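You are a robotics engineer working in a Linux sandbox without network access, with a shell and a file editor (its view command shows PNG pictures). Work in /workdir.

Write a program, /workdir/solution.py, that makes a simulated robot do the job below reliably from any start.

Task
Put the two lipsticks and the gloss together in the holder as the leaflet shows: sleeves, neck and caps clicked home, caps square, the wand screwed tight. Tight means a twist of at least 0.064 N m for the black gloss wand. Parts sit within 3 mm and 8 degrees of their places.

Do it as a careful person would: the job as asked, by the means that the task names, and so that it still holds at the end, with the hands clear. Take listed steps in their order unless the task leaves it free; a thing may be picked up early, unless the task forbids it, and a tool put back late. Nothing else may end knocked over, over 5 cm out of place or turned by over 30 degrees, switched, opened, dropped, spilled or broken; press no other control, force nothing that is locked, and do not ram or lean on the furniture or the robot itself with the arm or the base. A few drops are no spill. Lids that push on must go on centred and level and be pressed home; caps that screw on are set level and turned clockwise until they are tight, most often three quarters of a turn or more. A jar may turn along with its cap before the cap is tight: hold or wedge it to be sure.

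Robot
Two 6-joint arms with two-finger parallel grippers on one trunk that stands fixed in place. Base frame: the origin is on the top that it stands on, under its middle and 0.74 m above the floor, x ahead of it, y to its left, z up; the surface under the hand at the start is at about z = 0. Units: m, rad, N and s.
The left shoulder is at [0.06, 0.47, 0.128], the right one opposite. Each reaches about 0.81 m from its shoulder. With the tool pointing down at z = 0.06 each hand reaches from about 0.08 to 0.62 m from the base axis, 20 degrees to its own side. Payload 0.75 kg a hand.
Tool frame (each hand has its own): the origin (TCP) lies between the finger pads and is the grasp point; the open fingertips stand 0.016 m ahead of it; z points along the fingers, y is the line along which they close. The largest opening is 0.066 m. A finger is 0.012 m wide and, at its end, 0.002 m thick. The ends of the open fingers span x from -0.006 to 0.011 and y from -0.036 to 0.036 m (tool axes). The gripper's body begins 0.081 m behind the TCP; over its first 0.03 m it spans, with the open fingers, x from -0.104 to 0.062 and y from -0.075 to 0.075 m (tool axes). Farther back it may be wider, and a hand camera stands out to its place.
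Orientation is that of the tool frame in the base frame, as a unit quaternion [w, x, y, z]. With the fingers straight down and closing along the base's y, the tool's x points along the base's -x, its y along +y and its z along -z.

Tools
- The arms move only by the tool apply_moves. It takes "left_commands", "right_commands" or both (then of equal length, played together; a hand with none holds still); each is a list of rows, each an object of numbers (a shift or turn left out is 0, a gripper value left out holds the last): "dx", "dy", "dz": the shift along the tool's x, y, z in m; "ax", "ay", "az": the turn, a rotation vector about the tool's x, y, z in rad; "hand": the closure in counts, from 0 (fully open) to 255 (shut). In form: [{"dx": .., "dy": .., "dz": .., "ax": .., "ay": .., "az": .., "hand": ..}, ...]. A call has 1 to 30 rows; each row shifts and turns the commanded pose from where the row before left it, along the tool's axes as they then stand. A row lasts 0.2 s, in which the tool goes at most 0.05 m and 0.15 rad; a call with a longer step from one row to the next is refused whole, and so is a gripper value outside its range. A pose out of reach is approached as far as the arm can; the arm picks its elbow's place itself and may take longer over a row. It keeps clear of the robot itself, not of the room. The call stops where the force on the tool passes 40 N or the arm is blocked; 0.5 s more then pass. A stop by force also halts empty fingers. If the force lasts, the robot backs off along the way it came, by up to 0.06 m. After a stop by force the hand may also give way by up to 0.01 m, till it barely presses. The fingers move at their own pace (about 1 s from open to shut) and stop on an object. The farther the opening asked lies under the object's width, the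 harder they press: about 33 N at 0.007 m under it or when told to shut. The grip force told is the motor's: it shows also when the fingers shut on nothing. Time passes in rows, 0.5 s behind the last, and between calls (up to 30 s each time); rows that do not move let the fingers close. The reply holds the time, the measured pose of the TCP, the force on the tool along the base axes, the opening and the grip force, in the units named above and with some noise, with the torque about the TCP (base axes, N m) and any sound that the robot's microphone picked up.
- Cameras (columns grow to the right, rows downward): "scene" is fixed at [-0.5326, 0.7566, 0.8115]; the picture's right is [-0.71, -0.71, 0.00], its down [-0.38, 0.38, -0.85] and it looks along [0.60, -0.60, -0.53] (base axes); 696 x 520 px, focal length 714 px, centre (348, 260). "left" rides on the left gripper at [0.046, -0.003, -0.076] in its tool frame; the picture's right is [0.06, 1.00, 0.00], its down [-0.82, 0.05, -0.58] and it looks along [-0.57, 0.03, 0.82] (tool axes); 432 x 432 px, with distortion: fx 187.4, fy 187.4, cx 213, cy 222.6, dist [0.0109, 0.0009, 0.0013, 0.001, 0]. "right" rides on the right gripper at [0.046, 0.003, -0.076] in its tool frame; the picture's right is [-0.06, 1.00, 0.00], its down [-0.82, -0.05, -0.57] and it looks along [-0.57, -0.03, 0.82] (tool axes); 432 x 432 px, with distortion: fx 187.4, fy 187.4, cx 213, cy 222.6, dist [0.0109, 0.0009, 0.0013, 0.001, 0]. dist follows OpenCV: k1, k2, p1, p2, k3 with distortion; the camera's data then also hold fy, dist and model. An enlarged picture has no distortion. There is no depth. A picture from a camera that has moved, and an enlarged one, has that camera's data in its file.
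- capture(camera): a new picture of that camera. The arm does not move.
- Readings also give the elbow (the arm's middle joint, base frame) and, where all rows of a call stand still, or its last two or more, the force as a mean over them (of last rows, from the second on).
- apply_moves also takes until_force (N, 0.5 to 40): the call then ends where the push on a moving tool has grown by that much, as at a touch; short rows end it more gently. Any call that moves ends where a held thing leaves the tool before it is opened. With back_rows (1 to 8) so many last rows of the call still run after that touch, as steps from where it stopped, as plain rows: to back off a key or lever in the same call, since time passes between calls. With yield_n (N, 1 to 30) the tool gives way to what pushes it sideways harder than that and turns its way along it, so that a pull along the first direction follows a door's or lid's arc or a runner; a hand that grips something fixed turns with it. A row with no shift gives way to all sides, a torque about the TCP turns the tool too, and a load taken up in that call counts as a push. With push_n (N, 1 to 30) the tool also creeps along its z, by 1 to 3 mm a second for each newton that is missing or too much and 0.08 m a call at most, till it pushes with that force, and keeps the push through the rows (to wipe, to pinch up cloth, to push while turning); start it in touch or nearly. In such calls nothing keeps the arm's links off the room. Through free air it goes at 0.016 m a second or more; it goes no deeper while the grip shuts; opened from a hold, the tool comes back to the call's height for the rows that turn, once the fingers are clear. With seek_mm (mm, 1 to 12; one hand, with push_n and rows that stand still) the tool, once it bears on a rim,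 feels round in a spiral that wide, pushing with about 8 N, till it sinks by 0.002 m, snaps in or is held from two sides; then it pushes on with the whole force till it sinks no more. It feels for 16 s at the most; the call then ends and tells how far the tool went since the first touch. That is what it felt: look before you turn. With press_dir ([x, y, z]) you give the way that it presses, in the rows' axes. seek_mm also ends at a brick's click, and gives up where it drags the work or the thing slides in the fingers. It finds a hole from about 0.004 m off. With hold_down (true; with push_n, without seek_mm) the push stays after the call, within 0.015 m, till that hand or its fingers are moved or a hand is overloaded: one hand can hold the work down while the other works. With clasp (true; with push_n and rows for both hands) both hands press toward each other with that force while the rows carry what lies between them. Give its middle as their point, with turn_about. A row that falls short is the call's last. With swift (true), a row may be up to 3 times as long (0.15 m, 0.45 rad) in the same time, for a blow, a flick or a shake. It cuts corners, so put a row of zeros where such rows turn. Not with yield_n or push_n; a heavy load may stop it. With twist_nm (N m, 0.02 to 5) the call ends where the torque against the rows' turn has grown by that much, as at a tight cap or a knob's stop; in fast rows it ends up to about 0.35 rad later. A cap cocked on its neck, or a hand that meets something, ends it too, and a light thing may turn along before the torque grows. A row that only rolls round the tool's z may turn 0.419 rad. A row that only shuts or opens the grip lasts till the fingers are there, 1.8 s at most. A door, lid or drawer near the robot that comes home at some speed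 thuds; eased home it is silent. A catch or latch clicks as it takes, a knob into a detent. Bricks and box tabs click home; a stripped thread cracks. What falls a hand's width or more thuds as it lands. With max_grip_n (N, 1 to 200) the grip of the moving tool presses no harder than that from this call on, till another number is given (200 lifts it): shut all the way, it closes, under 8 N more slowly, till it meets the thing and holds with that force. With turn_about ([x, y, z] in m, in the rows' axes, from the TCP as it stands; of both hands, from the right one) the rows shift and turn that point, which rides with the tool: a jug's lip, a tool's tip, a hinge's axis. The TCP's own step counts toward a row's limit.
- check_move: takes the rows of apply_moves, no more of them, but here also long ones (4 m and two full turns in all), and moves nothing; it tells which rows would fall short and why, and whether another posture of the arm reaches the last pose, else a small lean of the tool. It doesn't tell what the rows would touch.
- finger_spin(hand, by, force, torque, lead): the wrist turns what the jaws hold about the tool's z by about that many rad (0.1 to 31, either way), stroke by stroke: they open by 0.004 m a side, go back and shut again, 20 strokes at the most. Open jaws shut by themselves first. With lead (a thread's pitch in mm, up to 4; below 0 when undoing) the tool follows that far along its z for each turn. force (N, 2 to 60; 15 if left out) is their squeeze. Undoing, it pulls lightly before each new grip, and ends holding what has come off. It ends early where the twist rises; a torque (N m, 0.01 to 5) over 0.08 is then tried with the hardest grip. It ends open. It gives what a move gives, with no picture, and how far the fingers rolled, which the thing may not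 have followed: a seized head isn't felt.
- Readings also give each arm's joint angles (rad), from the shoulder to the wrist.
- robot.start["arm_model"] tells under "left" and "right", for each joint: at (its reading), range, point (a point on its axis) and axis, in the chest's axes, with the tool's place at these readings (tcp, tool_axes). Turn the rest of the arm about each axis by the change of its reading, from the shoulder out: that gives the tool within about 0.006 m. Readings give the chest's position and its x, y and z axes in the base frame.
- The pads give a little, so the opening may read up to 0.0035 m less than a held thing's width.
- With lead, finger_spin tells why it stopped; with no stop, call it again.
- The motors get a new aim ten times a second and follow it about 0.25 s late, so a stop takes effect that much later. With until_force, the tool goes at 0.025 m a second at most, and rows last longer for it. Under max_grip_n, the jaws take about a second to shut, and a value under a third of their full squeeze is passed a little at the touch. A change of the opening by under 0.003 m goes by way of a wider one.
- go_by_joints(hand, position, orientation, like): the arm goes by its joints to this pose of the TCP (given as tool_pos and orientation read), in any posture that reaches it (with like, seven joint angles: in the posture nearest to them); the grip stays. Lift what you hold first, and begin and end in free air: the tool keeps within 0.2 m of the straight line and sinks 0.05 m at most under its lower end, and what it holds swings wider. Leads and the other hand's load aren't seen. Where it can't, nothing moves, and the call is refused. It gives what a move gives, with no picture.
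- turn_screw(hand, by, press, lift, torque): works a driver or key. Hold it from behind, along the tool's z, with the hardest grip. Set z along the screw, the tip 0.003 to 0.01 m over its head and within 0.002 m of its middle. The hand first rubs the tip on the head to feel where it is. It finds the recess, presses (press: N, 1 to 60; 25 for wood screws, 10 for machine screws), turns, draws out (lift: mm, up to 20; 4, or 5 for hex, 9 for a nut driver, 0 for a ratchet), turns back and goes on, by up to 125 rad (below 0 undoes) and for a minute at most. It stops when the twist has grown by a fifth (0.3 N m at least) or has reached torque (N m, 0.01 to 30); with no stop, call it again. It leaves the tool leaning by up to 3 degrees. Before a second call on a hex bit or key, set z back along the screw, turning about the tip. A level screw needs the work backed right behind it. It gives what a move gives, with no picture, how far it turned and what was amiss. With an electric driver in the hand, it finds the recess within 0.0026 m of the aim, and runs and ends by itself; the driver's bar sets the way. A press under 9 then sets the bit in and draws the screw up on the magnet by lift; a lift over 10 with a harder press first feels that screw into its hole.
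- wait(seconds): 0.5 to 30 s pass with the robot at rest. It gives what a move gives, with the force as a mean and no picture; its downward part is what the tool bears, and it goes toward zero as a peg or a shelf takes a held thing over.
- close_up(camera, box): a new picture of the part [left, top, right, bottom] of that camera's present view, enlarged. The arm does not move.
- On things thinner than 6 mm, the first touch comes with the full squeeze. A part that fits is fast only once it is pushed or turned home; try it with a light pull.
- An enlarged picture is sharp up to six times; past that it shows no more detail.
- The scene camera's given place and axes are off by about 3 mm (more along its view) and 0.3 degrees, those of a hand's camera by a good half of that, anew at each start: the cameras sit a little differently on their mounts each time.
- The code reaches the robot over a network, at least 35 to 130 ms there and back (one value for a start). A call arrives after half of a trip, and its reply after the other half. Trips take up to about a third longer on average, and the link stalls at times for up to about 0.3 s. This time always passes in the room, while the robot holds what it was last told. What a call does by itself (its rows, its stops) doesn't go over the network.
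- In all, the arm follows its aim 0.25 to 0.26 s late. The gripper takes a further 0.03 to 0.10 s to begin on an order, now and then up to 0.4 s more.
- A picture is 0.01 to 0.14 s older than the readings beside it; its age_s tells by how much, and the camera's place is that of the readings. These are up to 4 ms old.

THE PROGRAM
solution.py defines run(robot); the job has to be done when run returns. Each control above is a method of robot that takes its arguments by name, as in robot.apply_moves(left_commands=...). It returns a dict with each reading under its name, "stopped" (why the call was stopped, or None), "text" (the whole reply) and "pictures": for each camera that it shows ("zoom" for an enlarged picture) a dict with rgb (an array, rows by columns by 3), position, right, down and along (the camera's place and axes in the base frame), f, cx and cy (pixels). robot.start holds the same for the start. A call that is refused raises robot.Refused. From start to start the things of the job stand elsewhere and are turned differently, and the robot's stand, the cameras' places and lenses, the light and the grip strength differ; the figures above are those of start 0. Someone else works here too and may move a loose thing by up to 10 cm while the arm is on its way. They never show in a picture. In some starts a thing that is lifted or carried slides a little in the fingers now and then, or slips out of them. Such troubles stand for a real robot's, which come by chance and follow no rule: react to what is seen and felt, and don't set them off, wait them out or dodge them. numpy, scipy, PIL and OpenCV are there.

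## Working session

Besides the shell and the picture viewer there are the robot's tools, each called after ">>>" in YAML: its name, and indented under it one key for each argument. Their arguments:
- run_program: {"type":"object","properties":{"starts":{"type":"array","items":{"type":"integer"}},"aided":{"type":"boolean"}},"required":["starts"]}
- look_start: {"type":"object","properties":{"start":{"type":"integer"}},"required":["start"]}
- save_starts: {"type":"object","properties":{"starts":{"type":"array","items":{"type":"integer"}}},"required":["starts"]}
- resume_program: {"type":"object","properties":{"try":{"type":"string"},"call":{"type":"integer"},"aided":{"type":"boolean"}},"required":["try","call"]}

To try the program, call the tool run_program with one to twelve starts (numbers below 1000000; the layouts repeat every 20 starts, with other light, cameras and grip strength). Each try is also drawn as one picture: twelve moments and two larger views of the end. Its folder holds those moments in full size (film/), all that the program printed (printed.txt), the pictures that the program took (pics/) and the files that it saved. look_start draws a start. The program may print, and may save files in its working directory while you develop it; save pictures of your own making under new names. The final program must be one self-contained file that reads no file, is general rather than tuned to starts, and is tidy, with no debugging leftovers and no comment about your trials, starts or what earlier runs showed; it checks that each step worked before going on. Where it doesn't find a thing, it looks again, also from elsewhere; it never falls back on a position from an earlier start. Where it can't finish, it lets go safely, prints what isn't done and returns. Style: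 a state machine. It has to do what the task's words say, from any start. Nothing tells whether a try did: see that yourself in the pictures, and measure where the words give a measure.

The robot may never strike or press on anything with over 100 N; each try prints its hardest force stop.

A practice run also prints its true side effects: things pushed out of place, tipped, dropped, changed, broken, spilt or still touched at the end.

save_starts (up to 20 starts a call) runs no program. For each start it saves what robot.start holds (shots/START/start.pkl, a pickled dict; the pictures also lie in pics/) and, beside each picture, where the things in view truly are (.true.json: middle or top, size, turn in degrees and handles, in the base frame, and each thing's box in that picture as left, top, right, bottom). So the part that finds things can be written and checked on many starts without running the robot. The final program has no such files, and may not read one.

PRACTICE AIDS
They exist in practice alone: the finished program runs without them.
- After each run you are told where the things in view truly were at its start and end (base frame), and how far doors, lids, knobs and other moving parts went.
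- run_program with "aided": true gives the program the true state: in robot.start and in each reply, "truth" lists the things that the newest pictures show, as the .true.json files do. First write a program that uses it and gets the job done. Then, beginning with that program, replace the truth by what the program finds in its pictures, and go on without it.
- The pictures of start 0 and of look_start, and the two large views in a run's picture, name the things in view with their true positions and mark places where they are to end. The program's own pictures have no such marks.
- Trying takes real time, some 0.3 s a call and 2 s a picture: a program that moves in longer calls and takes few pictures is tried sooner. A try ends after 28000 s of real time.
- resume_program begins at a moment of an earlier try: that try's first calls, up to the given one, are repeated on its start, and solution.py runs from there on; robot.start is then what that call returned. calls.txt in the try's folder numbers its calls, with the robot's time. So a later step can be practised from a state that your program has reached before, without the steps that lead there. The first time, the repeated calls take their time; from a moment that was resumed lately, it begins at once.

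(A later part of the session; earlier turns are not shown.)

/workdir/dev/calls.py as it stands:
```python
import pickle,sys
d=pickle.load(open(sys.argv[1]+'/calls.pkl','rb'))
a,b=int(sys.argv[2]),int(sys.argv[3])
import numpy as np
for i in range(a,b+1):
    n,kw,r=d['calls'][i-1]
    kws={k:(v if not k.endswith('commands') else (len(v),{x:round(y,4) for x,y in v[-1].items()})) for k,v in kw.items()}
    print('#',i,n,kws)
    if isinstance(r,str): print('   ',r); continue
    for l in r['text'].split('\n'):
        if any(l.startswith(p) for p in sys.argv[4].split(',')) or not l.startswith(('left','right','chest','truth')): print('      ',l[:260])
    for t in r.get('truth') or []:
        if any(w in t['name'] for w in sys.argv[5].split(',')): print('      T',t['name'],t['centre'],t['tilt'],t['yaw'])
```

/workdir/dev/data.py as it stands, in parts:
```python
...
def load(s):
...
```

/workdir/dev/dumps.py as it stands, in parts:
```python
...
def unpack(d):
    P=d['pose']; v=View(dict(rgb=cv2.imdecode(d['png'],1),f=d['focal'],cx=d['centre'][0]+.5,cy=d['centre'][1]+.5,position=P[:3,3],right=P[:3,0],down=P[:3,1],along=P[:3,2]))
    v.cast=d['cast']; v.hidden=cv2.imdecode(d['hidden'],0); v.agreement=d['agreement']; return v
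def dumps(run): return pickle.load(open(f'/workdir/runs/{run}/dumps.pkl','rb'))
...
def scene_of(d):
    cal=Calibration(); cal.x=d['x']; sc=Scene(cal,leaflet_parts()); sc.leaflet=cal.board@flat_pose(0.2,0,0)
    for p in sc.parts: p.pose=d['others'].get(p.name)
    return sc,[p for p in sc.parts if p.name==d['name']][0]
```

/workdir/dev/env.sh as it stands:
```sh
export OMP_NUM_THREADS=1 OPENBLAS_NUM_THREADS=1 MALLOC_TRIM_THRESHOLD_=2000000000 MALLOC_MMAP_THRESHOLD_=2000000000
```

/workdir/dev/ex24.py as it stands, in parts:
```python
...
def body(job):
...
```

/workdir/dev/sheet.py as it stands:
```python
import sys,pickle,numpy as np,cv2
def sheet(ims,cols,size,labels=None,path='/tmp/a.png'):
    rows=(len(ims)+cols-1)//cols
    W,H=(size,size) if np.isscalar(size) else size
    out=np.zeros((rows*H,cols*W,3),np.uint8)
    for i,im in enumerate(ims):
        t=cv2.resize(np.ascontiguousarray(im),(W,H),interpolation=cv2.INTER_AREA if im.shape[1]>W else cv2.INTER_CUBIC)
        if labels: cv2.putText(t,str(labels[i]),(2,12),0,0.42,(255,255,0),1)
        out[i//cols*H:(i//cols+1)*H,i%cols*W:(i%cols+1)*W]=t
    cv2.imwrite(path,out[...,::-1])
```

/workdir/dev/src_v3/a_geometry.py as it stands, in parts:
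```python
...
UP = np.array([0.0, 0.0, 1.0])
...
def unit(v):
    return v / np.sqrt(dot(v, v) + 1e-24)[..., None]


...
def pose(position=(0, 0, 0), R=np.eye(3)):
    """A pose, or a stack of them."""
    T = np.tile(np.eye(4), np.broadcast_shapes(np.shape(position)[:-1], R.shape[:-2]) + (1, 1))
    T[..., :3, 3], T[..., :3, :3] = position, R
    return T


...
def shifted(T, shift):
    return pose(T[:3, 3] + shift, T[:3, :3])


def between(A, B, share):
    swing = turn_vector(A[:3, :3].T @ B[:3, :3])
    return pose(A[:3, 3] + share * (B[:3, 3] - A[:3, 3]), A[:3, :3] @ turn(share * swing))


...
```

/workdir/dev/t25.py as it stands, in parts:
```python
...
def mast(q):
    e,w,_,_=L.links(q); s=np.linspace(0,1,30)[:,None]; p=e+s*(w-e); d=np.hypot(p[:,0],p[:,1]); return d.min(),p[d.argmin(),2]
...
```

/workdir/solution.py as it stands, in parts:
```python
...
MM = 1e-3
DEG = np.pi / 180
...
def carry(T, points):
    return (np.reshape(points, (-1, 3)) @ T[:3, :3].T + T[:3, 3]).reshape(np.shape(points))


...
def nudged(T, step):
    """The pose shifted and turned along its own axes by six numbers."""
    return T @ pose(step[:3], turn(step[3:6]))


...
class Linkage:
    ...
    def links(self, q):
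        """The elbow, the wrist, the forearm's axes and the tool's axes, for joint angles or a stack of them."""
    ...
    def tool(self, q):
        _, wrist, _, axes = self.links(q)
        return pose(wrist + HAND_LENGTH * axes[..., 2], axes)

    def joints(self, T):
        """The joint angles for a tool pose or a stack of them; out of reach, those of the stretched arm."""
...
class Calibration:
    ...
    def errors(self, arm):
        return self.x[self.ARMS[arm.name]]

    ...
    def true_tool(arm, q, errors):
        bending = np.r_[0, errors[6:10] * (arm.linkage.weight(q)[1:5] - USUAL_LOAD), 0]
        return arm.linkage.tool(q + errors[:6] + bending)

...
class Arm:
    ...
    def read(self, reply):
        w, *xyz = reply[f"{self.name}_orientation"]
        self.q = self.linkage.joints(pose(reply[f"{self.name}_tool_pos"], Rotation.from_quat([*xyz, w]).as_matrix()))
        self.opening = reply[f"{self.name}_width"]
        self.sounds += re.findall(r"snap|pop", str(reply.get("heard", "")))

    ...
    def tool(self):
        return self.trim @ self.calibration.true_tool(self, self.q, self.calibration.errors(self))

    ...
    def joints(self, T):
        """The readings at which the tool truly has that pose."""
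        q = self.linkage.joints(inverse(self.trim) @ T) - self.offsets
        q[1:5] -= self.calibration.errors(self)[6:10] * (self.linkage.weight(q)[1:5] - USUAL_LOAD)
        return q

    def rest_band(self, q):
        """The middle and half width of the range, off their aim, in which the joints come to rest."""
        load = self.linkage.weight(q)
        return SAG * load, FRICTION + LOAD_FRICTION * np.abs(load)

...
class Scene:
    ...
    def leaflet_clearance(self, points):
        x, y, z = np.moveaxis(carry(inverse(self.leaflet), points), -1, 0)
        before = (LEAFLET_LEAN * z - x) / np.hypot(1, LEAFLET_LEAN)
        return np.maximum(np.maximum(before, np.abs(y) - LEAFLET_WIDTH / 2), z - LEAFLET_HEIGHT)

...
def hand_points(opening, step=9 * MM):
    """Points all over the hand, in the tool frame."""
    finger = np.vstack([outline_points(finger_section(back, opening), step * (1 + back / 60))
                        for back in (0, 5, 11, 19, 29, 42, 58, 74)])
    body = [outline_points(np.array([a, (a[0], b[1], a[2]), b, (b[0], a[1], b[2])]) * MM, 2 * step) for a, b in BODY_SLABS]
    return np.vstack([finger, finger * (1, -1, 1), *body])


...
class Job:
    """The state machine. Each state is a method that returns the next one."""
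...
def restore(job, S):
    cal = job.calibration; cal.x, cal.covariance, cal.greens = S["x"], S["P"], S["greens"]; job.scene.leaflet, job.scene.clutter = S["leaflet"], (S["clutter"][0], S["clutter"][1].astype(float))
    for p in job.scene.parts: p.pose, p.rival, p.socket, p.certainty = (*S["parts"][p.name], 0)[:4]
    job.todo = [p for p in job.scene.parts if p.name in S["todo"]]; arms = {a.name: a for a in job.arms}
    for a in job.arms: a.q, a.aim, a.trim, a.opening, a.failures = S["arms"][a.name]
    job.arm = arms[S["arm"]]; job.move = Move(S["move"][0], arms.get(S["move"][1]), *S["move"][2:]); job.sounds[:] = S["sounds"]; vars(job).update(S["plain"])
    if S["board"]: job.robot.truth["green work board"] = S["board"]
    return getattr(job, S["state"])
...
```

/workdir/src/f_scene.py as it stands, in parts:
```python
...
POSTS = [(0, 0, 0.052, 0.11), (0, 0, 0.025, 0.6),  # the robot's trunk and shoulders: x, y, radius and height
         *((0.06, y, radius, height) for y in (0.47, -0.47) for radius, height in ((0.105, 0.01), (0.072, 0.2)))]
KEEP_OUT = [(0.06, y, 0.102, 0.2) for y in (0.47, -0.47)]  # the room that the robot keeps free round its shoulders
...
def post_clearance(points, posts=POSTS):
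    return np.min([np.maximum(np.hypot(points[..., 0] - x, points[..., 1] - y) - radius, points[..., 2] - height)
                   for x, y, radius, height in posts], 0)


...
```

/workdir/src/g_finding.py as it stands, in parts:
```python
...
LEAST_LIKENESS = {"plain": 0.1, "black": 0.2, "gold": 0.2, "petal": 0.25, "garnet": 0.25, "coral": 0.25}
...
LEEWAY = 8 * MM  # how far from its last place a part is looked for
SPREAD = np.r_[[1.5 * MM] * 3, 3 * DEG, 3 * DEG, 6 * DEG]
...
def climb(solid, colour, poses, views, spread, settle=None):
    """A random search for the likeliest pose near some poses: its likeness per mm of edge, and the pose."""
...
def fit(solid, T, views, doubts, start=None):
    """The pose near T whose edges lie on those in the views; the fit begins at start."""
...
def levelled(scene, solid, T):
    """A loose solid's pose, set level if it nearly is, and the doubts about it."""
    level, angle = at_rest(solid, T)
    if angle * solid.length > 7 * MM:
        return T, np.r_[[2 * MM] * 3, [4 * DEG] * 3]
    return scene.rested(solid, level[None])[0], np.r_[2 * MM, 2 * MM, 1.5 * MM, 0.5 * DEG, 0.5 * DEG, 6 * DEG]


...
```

```bash
cd /workdir; cat dev/lib.py | head -40; cat > dev/t40.py <<'E'
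from lib import *
import solution as S
from solution import *
C=pickle.load(open('/workdir/runs/043_start426/calls.pkl','rb')); SN=pickle.load(open('/workdir/runs/043_start426/snaps.pkl','rb'))
class R: start=C['start']; Refused=Exception; truth={}
job=Job(R); s=[x for x in SN if x['call']==330][0]; restore(job,s)
arm=job.arm
arm.read(C['calls'][330][2])
pts=hand_points(arm.opening)
T=arm.linkage.tool(arm.aim); 
print(arm.name, arm.opening, (arm.tool)[:3,3], arm.offsets/DEG)
for k in (331,332):
    for row in C['calls'][k][1]['right_commands']:
        T=nudged(T,np.array([row[a] for a in ("dx","dy","dz","ax","ay","az")]))
        q=arm.linkage.joints(T); q=q+arm.rest_band(q)[0]
        W=job.calibration.true_tool(arm,q,job.calibration.errors(arm))
        P=carry(W,pts); c=job.scene.leaflet_clearance(P); j=c.argmin()
        e,w,_,_=arm.linkage.links(q)
        print(k+1,W[:3,3]/MM,'q',q/DEG,'leaflet %.0f'%(c.min()/MM),pts[j]/MM,P[j]/MM,'fore %.0f'%(job.scene.leaflet_clearance(np.linspace(e,w,12)).min()/MM))
E
. dev/env.sh; cd dev; PYTHONPATH=/workdir python3 t40.py
```

```text
import glob,pickle,sys,time
for f in sorted(glob.glob('/workdir/src/[a-z]_*.py')): exec(compile(open(f).read(),f,'exec'))
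from sheet import sheet
np.set_printoptions(precision=3,suppress=True,linewidth=200)
class FakeRobot:
    def __init__(s,start): s.start=start
def dots(view,shape,T,im=None,col=(255,255,0),scale=2):
    if im is None: im=cv2.resize(view.rgb,None,fx=scale,fy=scale,interpolation=cv2.INTER_CUBIC)
    P=shape.edges(inverse(T)[:3,3],False)[0]; Q=carry(T,P)
    for u in view.pixels(Q[Q[:,2]>0.02]):
        if abs(u).max()<2000: cv2.circle(im,tuple(((u+.5)*scale-.5).round().astype(int)),1,col,-1)
    return imTraceback (most recent call last):
  File "/workdir/dev/t40.py", line 1, in <module>
    from lib import *
  File "/workdir/dev/lib.py", line 2, in <module>
    for f in sorted(glob.glob('/workdir/src/[a-z]_*.py')): exec(compile(open(f).read(),f,'exec'))
                                                           ~~~~^^^^^^^^^^^^^^^^^^^^^^^^^^^^^^^^^^
  File "/workdir/src/a_geometry.py", line 15, in <module>
    import cv2
ModuleNotFoundError: No module named 'cv2'
```

```bash
cd /workdir; cat dev/env.sh; which -a python3; cd dev; python3 t40.py
```

```text
export OMP_NUM_THREADS=1 OPENBLAS_NUM_THREADS=1 MALLOC_TRIM_THRESHOLD_=2000000000 MALLOC_MMAP_THRESHOLD_=2000000000
/bin/python3
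right 0.0658 [ 0.5 -0.2  0.1] [-0.  -0.1  0.1 -0.5 -0.7 -2.6]
332 [ 459.2 -228.5   82.2] q [   9.6   31.1   94.    61.4   77.5 -134. ] leaflet -1 [  3.6 -35.1  16. ] [ 488.7 -203.7   78.1] fore 190
332 [ 461.5 -228.1  112.8] q [   9.6   27.1   94.    61.4   77.5 -134. ] leaflet 4 [  9.5 -37.4  11. ] [ 496.6 -209.   109.3] fore 190
332 [ 461.7 -228.1  143.4] q [   9.6   23.    94.    61.4   77.5 -134. ] leaflet 15 [ 12.3 -43.5  -3. ] [ 505.8 -219.7  149.6] fore 191
332 [ 460.6 -228.3  165.6] q [   9.6   20.1   94.    61.4   77.5 -134. ] leaflet 24 [ 14.3 -47.9 -13. ] [ 510.4 -227.7  179.3] fore 193
332 [ 450.1 -222.5  166.4] q [  10.9   19.2   94.4   59.8   77.9 -129.7] leaflet 28 [ 16.9 -53.6 -26. ] [ 508.9 -231.3  184.1] fore 183
332 [ 442.2 -217.7  168.6] q [  12.1   18.3   94.6   58.4   78.  -125.6] leaflet 34 [ 16.9 -53.6 -26. ] [ 501.6 -226.4  183.9] fore 175
332 [ 435.  -212.9  162.7] q [  13.3   18.5   94.7   56.9   78.2 -121.3] leaflet 31 [ 20.1 -57.9 -42. ] [ 503.5 -234.2  182.1] fore 167
332 [ 428.4 -208.1  137.9] q [  14.5   21.3   94.8   55.4   78.4 -117. ] leaflet 24 [ 20.1 -57.9 -42. ] [ 498.4 -229.2  151. ] fore 156
332 [ 420.5 -203.7  130.9] q [  15.7   21.7   94.9   53.9   78.6 -112.5] leaflet 23 [  1.5 -75.  -68. ] [ 510.2 -227.7  171.2] fore 147
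332 [ 411.8 -199.7  150. ] q [  17.    18.5   95.    52.3   78.8 -107.8] leaflet 29 [ 17.2 -75.  -68. ] [ 504.7 -232.9  178.5] fore 140
332 [ 403.3 -195.8  152.3] q [  18.4   17.5   95.2   50.6   79.  -102.9] leaflet 34 [ 33. -75. -68.] [ 499.5 -239.1  166.5] fore 131
332 [ 394.8 -191.9  148.3] q [ 19.8  17.4  95.3  48.9  79.2 -97.8] leaflet 32 [ 33. -75. -68.] [ 490.9 -236.4  159.5] fore 121
332 [ 386.  -188.3  144.2] q [ 21.3  17.3  95.4  47.   79.5 -92.5] leaflet 38 [ 33. -75. -68.] [ 481.7 -234.3  152.9] fore 121
332 [ 377.  -185.   140.1] q [ 22.9  17.2  95.6  45.1  79.7 -86.9] leaflet 43 [ 33. -75. -68.] [ 471.9 -232.9  146.8] fore 125
332 [ 367.8 -181.9  138.5] q [ 24.5  16.8  95.7  43.2  80.  -81.2] leaflet 51 [ 33. -75. -68.] [ 461.6 -232.1  144.2] fore 132
332 [ 358.4 -179.2  142.4] q [ 26.1  15.5  95.9  41.1  80.2 -75.2] leaflet 63 [ 33. -75. -68.] [ 450.6 -232.1  148.6] fore 144
332 [ 349.1 -176.9  141.3] q [ 27.9  14.9  96.   39.   80.5 -68.9] leaflet 73 [ 33. -75. -68.] [ 439.6 -232.6  147.8] fore 152
332 [ 339.9 -174.8  137.4] q [ 29.7  14.8  96.2  36.8  80.8 -62.5] leaflet 81 [ 33. -75. -68.] [ 428.3 -233.6  144.8] fore 158
332 [ 330.6 -173.2  142. ] q [ 31.5  13.4  96.3  34.5  81.1 -56. ] leaflet 92 [-30. -75. -68.] [ 431.1 -178.1  174.2] fore 171
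332 [ 321.7 -171.9  142.5] q [ 33.3  12.6  96.5  32.2  81.4 -49.3] leaflet 99 [-30. -75. -68.] [ 422.4 -179.4  173.2] fore 182
332 [ 313.1 -170.9  138.8] q [ 35.2  12.4  96.7  29.9  81.6 -42.5] leaflet 104 [-30. -75. -68.] [ 414.1 -181.2  167.7] fore 189
332 [ 304.7 -170.3  143.9] q [ 37.1  11.   96.9  27.6  81.9 -35.7] leaflet 115 [-30. -75. -68.] [ 405.  -184.3  173.7] fore 204
332 [ 296.8 -169.9  144.9] q [ 39.1  10.2  97.   25.2  82.2 -28.8] leaflet 124 [-30. -75. -68.] [ 396.3 -187.6  175.6] fore 215
332 [ 289.5 -169.8  142. ] q [ 41.   10.1  97.2  22.9  82.5 -22. ] leaflet 130 [-30. -75. -68.] [ 387.9 -191.1  173.7] fore 223
332 [ 282.4 -169.9  147.8] q [ 42.9   8.6  97.4  20.5  82.8 -15.2] leaflet 142 [-30. -75. -68.] [ 378.8 -195.5  182.5] fore 239
332 [ 275.7 -170.4  153.7] q [44.7  7.2 97.5 18.2 83.1 -8.5] leaflet 155 [-30. -75. -68.] [ 369.5 -200.2  191.9] fore 254
332 [ 269.6 -171.   159.6] q [46.6  5.8 97.7 16.  83.4 -1.9] leaflet 163 [-112.  -24. -110.] [ 388.8 -115.   248.3] fore 269
332 [ 263.8 -171.7  165.5] q [48.3  4.4 97.9 13.8 83.7  4.5] leaflet 170 [-112.  -24. -110.] [ 384.1 -120.1  255.4] fore 284
332 [ 258.5 -172.6  171.5] q [50.1  3.1 98.  11.7 84.  10.7] leaflet 178 [-112.  -24. -110.] [ 379.4 -125.9  263.3] fore 298
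332 [ 253.7 -173.5  177.4] q [51.7  1.8 98.2  9.6 84.2 16.7] leaflet 186 [-112.  -24. -110.] [ 374.6 -132.1  271.7] fore 312
333 [ 249.2 -174.6  183.3] q [53.4  0.6 98.3  7.6 84.5 22.5] leaflet 195 [-112.  -24. -110.] [ 369.6 -138.7  280.5] fore 326
333 [ 245.1 -175.6  189.1] q [54.9 -0.6 98.4  5.7 84.7 28. ] leaflet 203 [-112.  -24. -110.] [ 364.4 -145.6  289.5] fore 338
333 [ 241.3 -176.7  194.7] q [56.4 -1.8 98.6  3.9 84.9 33.3] leaflet 212 [-112.  -24. -110.] [ 359.  -152.7  298.6] fore 351
333 [ 237.8 -177.8  200.3] q [57.8 -2.9 98.7  2.1 85.2 38.4] leaflet 221 [-112.  -24. -110.] [ 353.4 -159.8  307.7] fore 362
333 [ 234.6 -179.   205.8] q [59.2 -3.9 98.8  0.5 85.4 43.3] leaflet 230 [-103.  -24.  -93.] [ 339.3 -169.7  299.5] fore 373
333 [ 231.7 -180.1  211.1] q [60.5 -4.9 98.9 -1.1 85.6 48. ] leaflet 239 [-103.  -24.  -93.] [ 333.8 -176.5  308. ] fore 384
333 [ 228.9 -181.2  216.3] q [61.7 -5.9 99.1 -2.7 85.8 52.5] leaflet 248 [-103.  -24.  -93.] [ 328.2 -183.2  316.2] fore 394
333 [ 226.3 -182.3  221.5] q [62.9 -6.8 99.2 -4.2 86.  56.8] leaflet 257 [-103.  -24.  -93.] [ 322.5 -190.   324.1] fore 403
333 [ 223.9 -183.5  226.6] q [64.1 -7.7 99.3 -5.6 86.1 61.1] leaflet 266 [-103.  -24.  -93.] [ 316.6 -196.7  331.8] fore 412
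333 [ 221.5 -184.6  231.7] q [65.3 -8.6 99.4 -7.1 86.3 65.2] leaflet 274 [-103.  -24.  -93.] [ 310.5 -203.4  339.2] fore 421
333 [ 219.3 -185.8  236.8] q [66.4 -9.5 99.5 -8.5 86.5 69.4] leaflet 283 [-103.   24.  -93.] [ 304.2 -162.3  346.7] fore 430
```

```bash
cd /workdir; for r in 042_start403 043_start435 043_start419 043_start421 043_start427 043_start432; do echo "== $r"; grep -E "^END|stopped: s|<<<|recover|withdraw|lift_off|\] survey|inspect|calls|seek|False" runs/$r/trace.txt | grep -v "^END.*\[ *-\?[01]\.[0-9]* *-\?[01]\.[0-9]* *-\?[01]\.[0-9]* *\] 0" | grep -v "torque grew" | cut -c1-200; done
```

```text
== 042_start403
[2 t8] survey garnet case
   #78 apply_moves stopped: stopped in row 5 (left hand): it sank and bears again, or is held from two sides; the commanded pose is now the measured one heard: None
     seek -1 8 s [ 0.6 -0.5 -1.4] ["left joints allow a turn about the tool's z of: [4.189, -1.92]", 'the left tool went since the first touch: [-0.001, 0.004, -0.0115]']
[94 t170] withdraw petal case
     seek -1 17 s [ 0.1 -0.1 -0.7] ["right joints allow a turn about the tool's z of: [1.92, -4.014]", 'the right tool went since the first touch: [0.0001, -0.0009, -0.0004]']
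[123 t220] inspect gloss tube
[127 t230] inspect gloss tube
[130 t233] inspect gloss tube
   #177 apply_moves stopped: stopped in row 5 (right hand): it sank and bears again, or is held from two sides; the commanded pose is now the measured one heard: None
     seek -1 2 s [ 0.6  0.8 -0.5] ["right joints allow a turn about the tool's z of: [1.92, -4.014]", 'the right tool went since the first touch: [-0.0006, -0.0007, -0.0104]']
     refind False score 0.22 shift [-0.1 -0.7 -0.6] [ 407.3 -186.5   25.6] tilt 0 | true tilt 0 err [ 0.1 -0.9 -0.4] agree [30  0 90]
[255 t402] survey garnet bullet
[333 t528] inspect petal bullet
     refind True score 0.55 shift [-1.6 -1.4  0.8] [157.4 152.3   6.4] tilt 90 | true tilt 90 err [-1.7 -2.2  0.4] <<< agree [0 0 0]
     refind True score 0.54 shift [ 2.6 -0.7  1.1] [161.6 153.    6.7] tilt 90 | true tilt 90 err [ 2.5 -1.6  0.7] <<< agree [ 0  0 76]
   #360 apply_moves stopped: stopped in row 5 (left hand): it sank and bears again, or is held from two sides; the commanded pose is now the measured one heard: None
     seek -1 11 s [ 1.7 -1.2  3.3] ["left joints allow a turn about the tool's z of: [4.189, -1.745]", 'the left tool went since the first touch: [0.0019, 0.0018, -0.0151]']
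   #427 apply_moves stopped: stopped in row 5 (left hand): it sank and bears again, or is held from two sides; the commanded pose is now the measured one heard: snap
     seek -1 4 s [ 0.  -0.  -0.8] ["left joints allow a turn about the tool's z of: [4.014, -1.92]", 'the left tool went since the first touch: [0.0002, 0.0006, -0.0008]', 'heard: snap']
   #457 apply_moves stopped: stopped in row 5 (left hand): it sank and bears again, or is held from two sides; the commanded pose is now the measured one heard: snap
     seek -1 6 s [ 3.6 -9.9 -0.6] ["left joints allow a turn about the tool's z of: [3.316, -2.618]", 'the left tool went since the first touch: [0.002, -0.0032, -0.0077]', 'heard: snap']
       stroke 13 {'twist_nm': 0.066} False [1.2 1.4 1.7]
END gloss wand [-0.1 -0.1 -4. ] 0 -36.0
calls 616 cpu 166.329007192
== 043_start435
[3 t9] survey garnet case
[47 t64] inspect garnet case
[51 t102] inspect garnet case
   #118 apply_moves stopped: stopped in row 5 (left hand): it sank and bears again, or is held from two sides; the commanded pose is now the measured one heard: None
     seek -1 3 s [ 0.2 -0.5 -0.8] ["left joints allow a turn about the tool's z of: [4.189, -1.92]", 'the left tool went since the first touch: [-0.0003, 0.0003, -0.0107]']
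[247 t368] inspect garnet bullet
     held [ 309.3 -259.8   33.9] tilt 1 | true tilt 2 err [-1.8  2.3 -0.1] <<<
       stroke 13 {'twist_nm': 0.066} False [-0.1 -1.3 -1.5]
END gloss wand [-0.2 -0.  -4. ] 0 -40.0
calls 626 cpu 132.571773804
== 043_start419
[2 t6] survey garnet case
   #101 apply_moves stopped: stopped in row 5 (left hand): it sank and bears again, or is held from two sides; the commanded pose is now the measured one heard: None
     seek -1 3 s [-0.1 -0.6 -0. ] ["left joints allow a turn about the tool's z of: [4.014, -1.92]", 'the left tool went since the first touch: [-0.0006, 0.0007, -0.0106]']
[228 t304] inspect petal bullet
[262 t344] inspect garnet cap
[265 t348] inspect garnet cap
[268 t355] inspect garnet cap
[271 t362] inspect garnet cap
       stroke 13 {'twist_nm': 0.066} False [ 0.1 -0.9  1.4]
END gloss wand [-0.2 -0.  -4. ] 0 -39.0
calls 541 cpu 116.274944382
== 043_start421
[2 t8] survey garnet case
   #67 apply_moves stopped: stopped in row 5 (right hand): it sank and bears again, or is held from two sides; the commanded pose is now the measured one heard: None
     seek -1 4 s [-1.3  0.9  2. ] ["right joints allow a turn about the tool's z of: [1.92, -4.014]", 'the right tool went since the first touch: [-0.0001, -0.0001, -0.0092]']
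[100 t160] inspect gloss tube
     refind True score 0.66 shift [ 1.8  1.4 -0.4] [ 130.9 -279.2    9.6] tilt 90 | true tilt 90 err [ 1.5  2.1 -0.4] <<< agree [  0   0 100]
[112 t194] recover gloss tube
       stroke 13 {'twist_nm': 0.066} False [-0.7 -0.9  0.4]
END gloss wand [-0.3 -0.1 -4. ] 0 -37.0
calls 539 cpu 121.43158397
== 043_start427
[2 t9] survey garnet case
[73 t129] inspect petal case
[76 t134] inspect petal case
   #152 apply_moves stopped: stopped in row 5 (right hand): it sank and bears again, or is held from two sides; the commanded pose is now the measured one heard: None
     seek -1 6 s [ 0.9  1.  -2.3] ["right joints allow a turn about the tool's z of: [1.92, -4.014]", 'the right tool went since the first touch: [-0.0004, -0.0001, -0.0111]']
     held [135.9  74.7  22.6] tilt 78 | true tilt 90 err [ 1.7  8.3 -5.4] <<<
     refind False score -0.19 shift [ 5.7 -0.3 -1.1] [404.5  11.8  18.9] tilt 0 | true tilt 0 err [ 51.2 -56.   -0.1] <<< agree [ 35   0 100]
[404 t546] survey wiper neck
   #473 apply_moves stopped: stopped in row 5 (left hand): it sank and bears again, or is held from two sides; the commanded pose is now the measured one heard: snap
     seek -1 4 s [ 2.2 -5.  -0.8] ["left joints allow a turn about the tool's z of: [3.316, -2.618]", 'the left tool went since the first touch: [0.0002, -0.0009, -0.0074]', 'heard: snap']
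       stroke 13 {'twist_nm': 0.066} False [ 0.2  1.6 -0.2]
END gloss wand [-0.1 -0.1 -4. ] 0 -48.0
calls 619 cpu 152.015041647
== 043_start432
[2 t7] survey garnet case
   #93 apply_moves stopped: stopped in row 5 (left hand): it sank and bears again, or is held from two sides; the commanded pose is now the measured one heard: None
     seek -1 6 s [ 0.2 -0.2 -0.3] ["left joints allow a turn about the tool's z of: [4.014, -1.92]", 'the left tool went since the first touch: [-0.0006, 0.0004, -0.0111]']
   #121 apply_moves stopped: stopped in row 5 (right hand): it sank and bears again, or is held from two sides; the commanded pose is now the measured one heard: None
     seek -1 2 s [-0.   0.3 -0.5] ["right joints allow a turn about the tool's z of: [1.92, -4.014]", 'the right tool went since the first touch: [-0.0001, 0.0, -0.0084]']
[182 t287] inspect silver sleeve
[187 t300] inspect silver sleeve
[190 t303] inspect silver sleeve
[194 t315] inspect silver sleeve
   #270 apply_moves stopped: stopped in row 5 (right hand): it sank and bears again, or is held from two sides; the commanded pose is now the measured one heard: None
     seek -1 6 s [ 0.1  1.  -1.4] ["right joints allow a turn about the tool's z of: [1.92, -4.014]", 'the right tool went since the first touch: [-0.0009, -0.0003, -0.0199]']
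       stroke 13 {'twist_nm': 0.066} False [ 0.7 -0.8  3.2]
END gloss wand [-0.2  0.  -4. ] 0 -42.0
calls 548 cpu 119.993809341
```

```bash
cd /workdir; grep -n -B14 -A12 "recover gloss" runs/043_start421/trace.txt | cut -c1-200; cat > dev/t41.py <<'E'
from lib import *
import re
for r in sorted(glob.glob('/workdir/runs/0[34]*_start*')):
    try: C=pickle.load(open(r+'/calls.pkl','rb'))
    except Exception: continue
    class R: start=C['start']; Refused=Exception; truth={}
    if 'arm_model' not in R.start: continue
    job=Job(R); arms={a.name:a for a in job.arms}
    worst={}
    for k,(name,kw,rep) in enumerate(C['calls']):
        if name!='apply_moves' or not isinstance(rep,dict): continue
        arm=arms['left' if 'left_commands' in kw else 'right']; arm.read(rep)
        T=arm.linkage.tool(arm.q); P=carry(T,hand_points(arm.opening)); e,w,_,_=arm.linkage.links(arm.q)
        sh=post_clearance(P,KEEP_OUT); mast=post_clearance(P,POSTS[:2]); fore=post_clearance(np.linspace(e,w,12))
        rec=(sh.min()/MM,mast.min()/MM,fore.min()/MM)
        if 'body' in rep['text']:
            print(r[-13:],k+1,arm.name,'BODY shoulder %.0f mast %.0f fore %.0f'%rec,hand_points(arm.opening)[sh.argmin()]/MM,P[sh.argmin()]/MM,arm.q/DEG,re.findall(r'[^\n]*body[^\n]*',rep['text'])[0][:200])
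        elif min(rec[0],rec[1],rec[2]-20)<12: worst[k+1]=np.round(rec)
    if worst: print(r[-13:],'ok near',sorted(worst.items(),key=lambda kv:min(kv[1][0],kv[1][1],kv[1][2]-20))[:2])
E
cd dev; python3 t41.py
```

```text
85-[100 t160] choose gloss tube
86-[100 t160] inspect gloss tube
87-        travel 44 [-1.3 -1.1  1.9] [ 0.3 -0.2 -0. ]
88-     refind True score 0.66 shift [ 1.8  1.4 -0.4] [ 130.9 -279.2    9.6] tilt 90 | true tilt 90 err [ 1.5  2.1 -0.4] <<< agree [  0   0 100]
89-     [ 129.1 -280.6   10.1] tilt 90 | true tilt 90 err [-0.3  0.7  0.1] margin 39
90-[104 t171] choose gloss tube
91-     pick right c4.1 pad [ 141.8 -277.8   10.8] hd 12 tilt 55 roll -12 op 35 cpu 3
92-[104 t171] approach gloss tube
93-        travel 60 [-0.5 -0.1 -2.1] [0.3 0.4 0.2]
94-     refind True score 0.45 shift [-1.3 -1.   0.6] [ 127.8 -281.6   10.7] tilt 90 | true tilt 90 err [-1.5 -0.2  0.7] agree [ 74   0 100]
95-     this way by 5
96-[109 t190] grasp gloss tube
97-        settle 1 [ 1.2 -2.1 -0.8] [-0.7 -0.2 -0.2]
98-        settle 1 [-0.3  0.4 -0. ] [-0.1 -0.3  0. ]
99:[112 t194] recover gloss tube
100-        move 5 [ 1.4 -3.7 -1.8] [-0.5 -0.7 -0.1]
101-[115 t198] choose gloss tube
102-     pick right c2.2 pad [ 116.  -284.1   10.6] hd -168 tilt -25 roll 12 op 35 cpu 2
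103-[115 t198] approach gloss tube
104-        travel 45 [-0.8  0.   0.6] [ 0.1 -0.1  0.3]
105-     refind True score 0.84 shift [ 2.1  1.6 -1.2] [ 129.9 -280.     9.4] tilt 90 | true tilt 90 err [ 0.5  1.4 -0.6] agree [ 0  0 92]
106-     this way by 0
107-[119 t214] grasp gloss tube
108-        settle 1 [-0.4 -1.  -0.5] [-0.4 -0.   0.2]
109-        move 7 [-0.2  0.7  0.8] [ 0.1 -0.3 -0.1]
110-        settle 1 [-0.1  0.7  0.8] [ 0.2 -0.1 -0.1]
111-        settle 1 [-0.1  0.8  0.7] [ 0.1 -0.   0. ]
/035_start241 115 right BODY shoulder -8 mast 174 fore 59 [  1.5 -75.  -95. ] [  55.307 -376.132  114.606] [122.404 -12.238 155.715 -52.265  67.315 151.315] right hand out of reach, approached as far as the arm can: row 4 (row 4: the arm would meet the robot's body; short by 0.009 m and 0.07 rad)
/035_start241 182 right BODY shoulder -10 mast 179 fore 64 [-30.  75. -95.] [  40.388 -379.783  102.969] [111.891 -15.997 154.918 -39.495  56.094 -51.569] right hand out of reach, approached as far as the arm can: row 3 (row 3: the arm would meet the robot's body; short by 0.007 m and 0.0 rad)
/035_start241 ok near [(118, array([-13., 180.,  61.])), (119, array([-13., 180.,  63.]))]
/036_start242 267 left BODY shoulder 215 mast 19 fore 7 [-30. -75. -95.] [ 125.002 -159.807  126.173] [ 93.362  50.815  59.039 -58.09   82.642  97.995] left hand out of reach, approached as far as the arm can: row 5 (row 5: the arm would meet the robot's body; short by 0.004 m and 0.0 rad)
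/036_start242 ok near [(262, array([213.,  15.,   2.])), (265, array([213.,  21.,   3.]))]
/038_start300 ok near [(168, array([246.,   5.,  91.])), (167, array([245.,   6.,  90.]))]
/038_start301 109 right BODY shoulder -9 mast 176 fore 64 [-14.25 -75.   -95.  ] [  53.361 -377.324  126.609] [125.853  -8.988 154.283 -49.23   69.709 151.049] right hand out of reach, approached as far as the arm can: row 12 (row 12: the arm would meet the robot's body; short by 0.011 m and 0.07 rad)
/038_start301 118 right BODY shoulder -7 mast 176 fore 66 [-30.  75. -95.] [  41.725 -376.703  103.432] [111.301 -15.712 154.493 -40.011  55.86  -51.908] right hand out of reach, approached as far as the arm can: row 3 (row 3: the arm would meet the robot's body; short by 0.003 m and 0.0 rad)
/038_start301 ok near [(113, array([-16., 183.,  72.])), (106, array([-15., 182.,  61.]))]
/038_start307 ok near [(296, array([220.,  15.,  23.])), (185, array([236.,   8., 113.]))]
/038_start312 220 left BODY shoulder 227 mast 9 fore 8 [ 33. -75. -95.] [  76.899 -141.723   85.296] [ 93.3    48.621  58.622 -41.72   85.53  101.192] left hand out of reach, approached as far as the arm can: row 2 (row 2: the arm would meet the robot's body; short by 0.009 m and 0.017 rad)
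/038_start312 ok near [(215, array([226.,   8.,   5.])), (223, array([222.,  10.,   5.]))]
/038_start316 ok near [(331, array([258.,   8.,  88.])), (332, array([258.,   8.,  89.]))]Traceback (most recent call last):
  File "/workdir/dev/t41.py", line 8, in <module>
    job=Job(R); arms={a.name:a for a in job.arms}
  File "/workdir/src/z_job.py", line 30, in __init__
    self.arms = [Arm(robot, name, self.calibration, self.sounds) for name in ("right", "left")]
                 ~~~^^^^^^^^^^^^^^^^^^^^^^^^^^^^^^^^^^^^^^^^^^^^
  File "/workdir/src/e_arm.py", line 32, in __init__
    self.lens = View(robot.start["pictures"][name])
                     ~~~~~~~~~~~~~~~~~~~~~~~^^^^^^
KeyError: 'right'
```

```bash
cd /workdir/dev; sed -i "s/if 'arm_model' not in R.start: continue/if 'right' not in R.start.get('pictures',{}): continue/; s#runs/0\[34\]\*_start#runs/04[2-9]*_start#" t41.py; python3 t41.py; cd ..; python3 dev/calls.py runs/043_start421 109 114 right_tool,right_joint,right_elbow 2>&1 | cut -c1-400 | head -30; sed -n 110,114p runs/043_start421/calls.txt | cut -c1-300
```

```text
/042_start404 ok near [(294, array([203.,   7.,  83.])), (290, array([203.,   8.,  82.]))]
/043_start421 112 right BODY shoulder 4 mast 158 fore 78 [ 33. -75. -68.] [  68.705 -363.949   60.966] [116.189   4.477 151.135 -52.386  66.105 140.274] right hand out of reach, approached as far as the arm can: row 5 (row 5: the arm would meet the robot's body; short by 0.004 m and 0.0 rad)
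/043_start421 ok near [(114, array([  4., 159.,  79.])), (107, array([  6., 157.,  81.]))]
/043_start426 ok near [(407, array([224.,  10.,  57.])), (400, array([224.,  11.,  57.]))]
/043_start427 ok near [(317, array([254.,   8.,  95.])), (168, array([234.,   9., 114.]))]
/043_start432 ok near [(202, array([217.,   9.,  51.])), (203, array([217.,   9.,  50.]))]
/043_start435 ok near [(447, array([234.,  -7.,  57.])), (448, array([235.,  -7.,  56.]))]
# 109 close_up {'camera': 'right', 'box': [111, 0, 309, 198]}
       2.19 times; it has an f, cx and cy of its own
Traceback (most recent call last):
  File "/workdir/dev/calls.py", line 13, in <module>
    if any(w in t['name'] for w in sys.argv[5].split(',')): print('      T',t['name'],t['centre'],t['tilt'],t['yaw'])
                                   ~~~~~~~~^^^
IndexError: list index out of range
110 191.8 s apply_moves
111 192.6 s apply_moves
112 194.3 s apply_moves
113 195.9 s wait
114 196.8 s apply_moves
```

```bash
cd /workdir; cat dev/dumps.py; cat dev/t29.py; cat dev/ed.py; ls runs | tail -40 | tr '\n' ' '
```

```text
from lib import *
def unpack(d):
    P=d['pose']; v=View(dict(rgb=cv2.imdecode(d['png'],1),f=d['focal'],cx=d['centre'][0]+.5,cy=d['centre'][1]+.5,position=P[:3,3],right=P[:3,0],down=P[:3,1],along=P[:3,2]))
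    v.cast=d['cast']; v.hidden=cv2.imdecode(d['hidden'],0); v.agreement=d['agreement']; return v
def dumps(run): return pickle.load(open(f'/workdir/runs/{run}/dumps.pkl','rb'))
def part_named(n): return [p for p in leaflet_parts() if p.name==n][0]
def scene_of(d):
    cal=Calibration(); cal.x=d['x']; sc=Scene(cal,leaflet_parts()); sc.leaflet=cal.board@flat_pose(0.2,0,0)
    for p in sc.parts: p.pose=d['others'].get(p.name)
    return sc,[p for p in sc.parts if p.name==d['name']][0]
from dumps import *
ims=[];L=[]
for a in sys.argv[1:]:
  run,calls=a.split(':'); calls=[int(c) for c in calls.split(',')]
  run=glob.glob(f'../runs/{run[:3]}_start{run[4:]}')[0].split('/')[-1]
  for d in dumps(run):
    if d['call'] in calls:
        sc,part=scene_of(d); views=[unpack(v) for v in d['views']]
        if d['kind']=='refind':
            part.pose=d['pose']; part.socket=d['socket']; ok=refind(sc,part,views); T=part.pose
        else:
            class A: tool=d['tool']; opening=d['opening']
            T=d['tool']@seen_hold(part,d['hold'],A,views)
        for v in views:
            im=dots(v,part.solid,inverse(v.pose)@T,scale=1); ims.append(im); L.append(f"{run[-3:]} {d['call']} {d['state']} {d['name']}")
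            t=(v.tint(part.colour)*255*(1-0.5*v.hidden)).astype(np.uint8); ims.append(np.dstack([t]*3)); L.append('%.0f/%.0f'%tuple(np.ravel(likeness(part.solid,part.colour,T[None],[v]))))
sheet(ims,4,330,L)
def edit(p,*pairs):
    p='/workdir/'+(p if '/' in p else 'src/'+p); s=open(p).read()
    for a,b in pairs:
        assert s.count(a)==1,(p,a,s.count(a)); s=s.replace(a,b)
    open(p,'w').write(s)
def between(p,a,b,new):
    p='/workdir/'+(p if '/' in p else 'src/'+p); s=open(p).read()
    i=s.index(a); j=s.index(b,i); open(p,'w').write(s[:i]+new+s[j:])
030_start222 031_start222 032_start222 033_start222 034_start220 034_start221 034_start226 034_start227 035_start241 036_start242 036_start248 036_start249 036_start250 037_start251 037_start253 037_start262 037_start268 037_start269 037_start270 038_start300 038_start301 038_start306 038_start307 038_start312 038_start316 039_start301 040_start312 041_start312 042_start403 042_start404 042_start405 042_start414 042_start415 042_start418 043_start419 043_start421 043_start426 043_start427 043_start432 043_start435 
```

```bash
cd /workdir/dev; cat > t42.py <<'E'
from dumps import *
def refind2(scene, part, views, k=1.5):
    shifts = np.linspace(-0.75, 0.75, 7) * LEEWAY
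    poses = np.array([shifted(part.pose, views[0].pose[:3, :2] @ (x, y)) for x in shifts for y in shifts])
    score, T = climb(part.solid, part.colour, poses, views, SPREAD)
    R = between(part.pose, T, 0.5)[:3, :3]
    level, doubts = levelled(scene, part.solid, pose(part.middle - R @ part.solid.middle, R))
    T = fit(part.solid, level, views, doubts * (k,k,1,1,1,1), T)
    shift = np.linalg.norm((carry(T, part.solid.middle) - part.middle))
    part.pose = T
    return score > LEAST_LIKENESS[part.colour] * (0.6 if shift < LEEWAY / 3 else 1) and shift < LEEWAY, score
rows=[]
for r in sorted(glob.glob('../runs/04[23]_*')+glob.glob('../runs/038_*')):
    for d in dumps(r.split('/')[-1]):
        if d['kind']!='refind' or d['socket'] is not None or not d['truth'] or not d['truth']['fresh']: continue
        if r.endswith('426') and d['call']>340 or r.endswith('415') and d['call']>200: continue
        out=[]
        for f in (refind,refind2):
            sc,part=scene_of(d); views=[unpack(v) for v in d['views']]; part.pose=d['pose']
            ok=f(sc,part,views); e=(carry(part.pose,part.solid.length/2*UP)-d['truth']['centre'])/MM
            ray=unit(part.middle-views[0].pose[:3,3])
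            out.append((ok,e,e@ray,np.arccos(np.clip(part.pose[2,2],-1,1))/DEG))
        pre=(carry(d['pose'],part.solid.length/2*UP)-d['truth']['centre'])/MM
        rows.append((out[0][2],out[1][2],np.linalg.norm(out[0][1]),np.linalg.norm(out[1][1]),np.linalg.norm(pre)))
        if out[0][0]!=out[1][0][0] or max(rows[-1][2:4])>2.8 or np.linalg.norm(out[0][1]-out[1][1])>1.5:
            print(r[-12:],d['call'],d['state'][:4],d['name'],'ray z %.2f'%ray[2],'pre',pre.round(1),'| old',out[0][0],out[0][1].round(1),'| new',out[1][0][0],'%.2f'%out[1][0][1],out[1][1].round(1),'tilt %.0f %.0f'%(out[0][3],out[1][3]),d['truth']['tilt'])
R=np.array(rows); R=R[R[:,4]<8]; print(len(R),np.sqrt((R**2).mean(0)),np.median(abs(R),0))
E
time python3 t42.py
```

```text
038_start301 205 appr silver sleeve ray z -0.41 pre [-0.5  0.6  0.1] | old True [ 2.2 -0.8  0. ] | new True 0.42 [-1.6 -0.3  2.1] tilt 90 90 90
038_start301 303 insp garnet cap ray z -0.75 pre [-0.1  0.9 -0.4] | old True [ 0.8 -2.8  0.1] | new True 0.55 [ 0.5 -2.2  0.2] tilt 0 0 0
038_start306 163 appr silver sleeve ray z -0.95 pre [-0.2 -0.1  0. ] | old True [-0.3 -1.7  1. ] | new True 0.38 [-0.2 -0.7 -0.2] tilt 0 0 0
038_start306 334 insp wiper neck ray z -0.62 pre [-0.  -0.9  0.9] | old True [ 3.4 -4.   1.5] | new True 0.21 [ 1.9 -2.5  2.7] tilt 105 105 105
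038_start307 81 insp petal case ray z -0.63 pre [-0.1 -0.4  0. ] | old True [ 4.3 -5.1  1.2] | new True 0.65 [ 4.5 -3.7  2.6] tilt 90 90 90
038_start307 84 insp petal case ray z -0.64 pre [-0.  -0.4  0.1] | old True [ 4.1 -5.2  2.3] | new True 0.44 [ 4.1 -4.8  2.7] tilt 90 90 90
038_start307 88 insp petal case ray z -0.64 pre [ 0.1 -0.2  0.1] | old True [ 2.4 -0.4  1.7] | new True 0.61 [ 1.4 -1.3  2.4] tilt 90 90 90
038_start307 92 appr petal case ray z -0.96 pre [-0.  -0.2  0. ] | old True [ 3.2 -4.3  1.4] | new True 0.62 [ 3.1 -4.   2. ] tilt 90 90 90
038_start307 298 insp garnet cap ray z -0.87 pre [-0.1  0.7 -0. ] | old True [ 0.4  0.7 -0.8] | new True 0.53 [ 0.1 -0.1  1.5] tilt 90 90 90
038_start307 397 appr garnet cap ray z -0.34 pre [-0.9 -2.1  0. ] | old True [ 2.2 -7.6  1.5] | new True 0.41 [ 2.1 -5.3  2.7] tilt 90 90 90
038_start307 451 appr garnet cap ray z -0.35 pre [-0.2 -0.7  0. ] | old True [ 2.2 -2.5  2.7] | new True 0.45 [ 1.7 -3.3  2.9] tilt 90 90 90
038_start312 54 appr garnet case ray z -0.96 pre [ 7.8 59.   0.1] | old False [ 3.4 70.2 -0. ] | new False -0.15 [ 6.6 58.8 -0.1] tilt 90 90 90
038_start312 107 insp garnet case ray z -0.77 pre [-0.1 -0.6  0.1] | old True [-1.2 -1.6 -0. ] | new True 0.55 [ 0.1 -0.9 -0.6] tilt 90 90 90
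038_start312 217 appr silver sleeve ray z -0.65 pre [-0.8 -0.5  0.1] | old True [ 3.1  0.  -0.7] | new True 0.50 [ 1.4 -0.   2. ] tilt 90 90 90
038_start312 230 appr silver sleeve ray z -0.65 pre [ 2.9 -0.  -0.2] | old True [-2.  -0.7  1. ] | new True 0.51 [-0.8 -0.7 -0.7] tilt 90 90 90
042_start403 338 insp petal bullet ray z -0.65 pre [-0.1 -0.7 -0.3] | old True [-1.7 -2.2  0.4] | new True 0.56 [-1.6 -1.9  0.5] tilt 90 90 90
042_start403 343 appr petal bullet ray z -0.38 pre [-0.1 -0.8 -0.3] | old True [ 2.5 -1.6  0.7] | new True 0.53 [ 1.8 -1.5  1.1] tilt 90 90 90
042_start404 83 insp petal case ray z -0.64 pre [-0.1  0.1  0.3] | old True [0.9 0.2 0.6] | new True 0.69 [ 0.7 -1.1 -0.1] tilt 90 90 90
042_start405 267 insp garnet cap ray z -0.65 pre [ 0.2 -0.4  0.2] | old True [ 0.7  3.  -0.3] | new True 0.49 [0.8 1.8 0.3] tilt 90 90 90
042_start415 55 appr garnet case ray z -0.59 pre [ 0.2 -0.1  0.2] | old True [-0.7 -0.4  0.5] | new True 0.22 [ 0.9 -1.2 -0.4] tilt 90 90 90
042_start418 65 appr garnet case ray z -0.95 pre [ 0.2  3.1 14.9] | old True [-0.1 -0.1  0.4] | new False 0.48 [-0.1 -0.1  0.4] tilt 0 0 0
042_start418 269 appr garnet cap ray z -0.99 pre [-0.4 -0.4 15.1] | old True [ 0.6 -0.1  0.1] | new False 0.42 [ 0.6 -0.1  0.1] tilt 0 0 0
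043_start426 330 appr wiper neck ray z -0.34 pre [-0.4 -0.4  0.5] | old False [-0.5  8.   1.7] | new True 0.30 [1.2 0.6 4. ] tilt 105 105 105
043_start427 404 appr wiper neck ray z -0.89 pre [ 45.5 -55.7   1. ] | old False [ 51.2 -56.   -0.1] | new False -0.20 [ 46.5 -54.6   0.2] tilt 0 0 0
043_start432 197 insp silver sleeve ray z -0.78 pre [-0.9 -0.3  0.2] | old True [-1.  -0.8  1. ] | new True 0.53 [ 0.1 -0.5 -1.1] tilt 90 90 90
043_start432 201 appr silver sleeve ray z -0.65 pre [-0.9 -0.3  0.3] | old True [-1.6 -0.8  0.6] | new True 0.45 [-0.6 -0.7 -0.7] tilt 90 90 90
043_start432 223 appr silver sleeve ray z -0.95 pre [-1. -1.  0.] | old True [ 0.1 -0.2 -0.3] | new True 0.37 [-0.3 -0.8  1. ] tilt 0 0 0
259 [0.936 0.706 1.603 1.458 1.126] [0.416 0.41  0.964 0.932 0.736]
real	0m33.162s
user	0m31.035s
sys	0m1.420s
```

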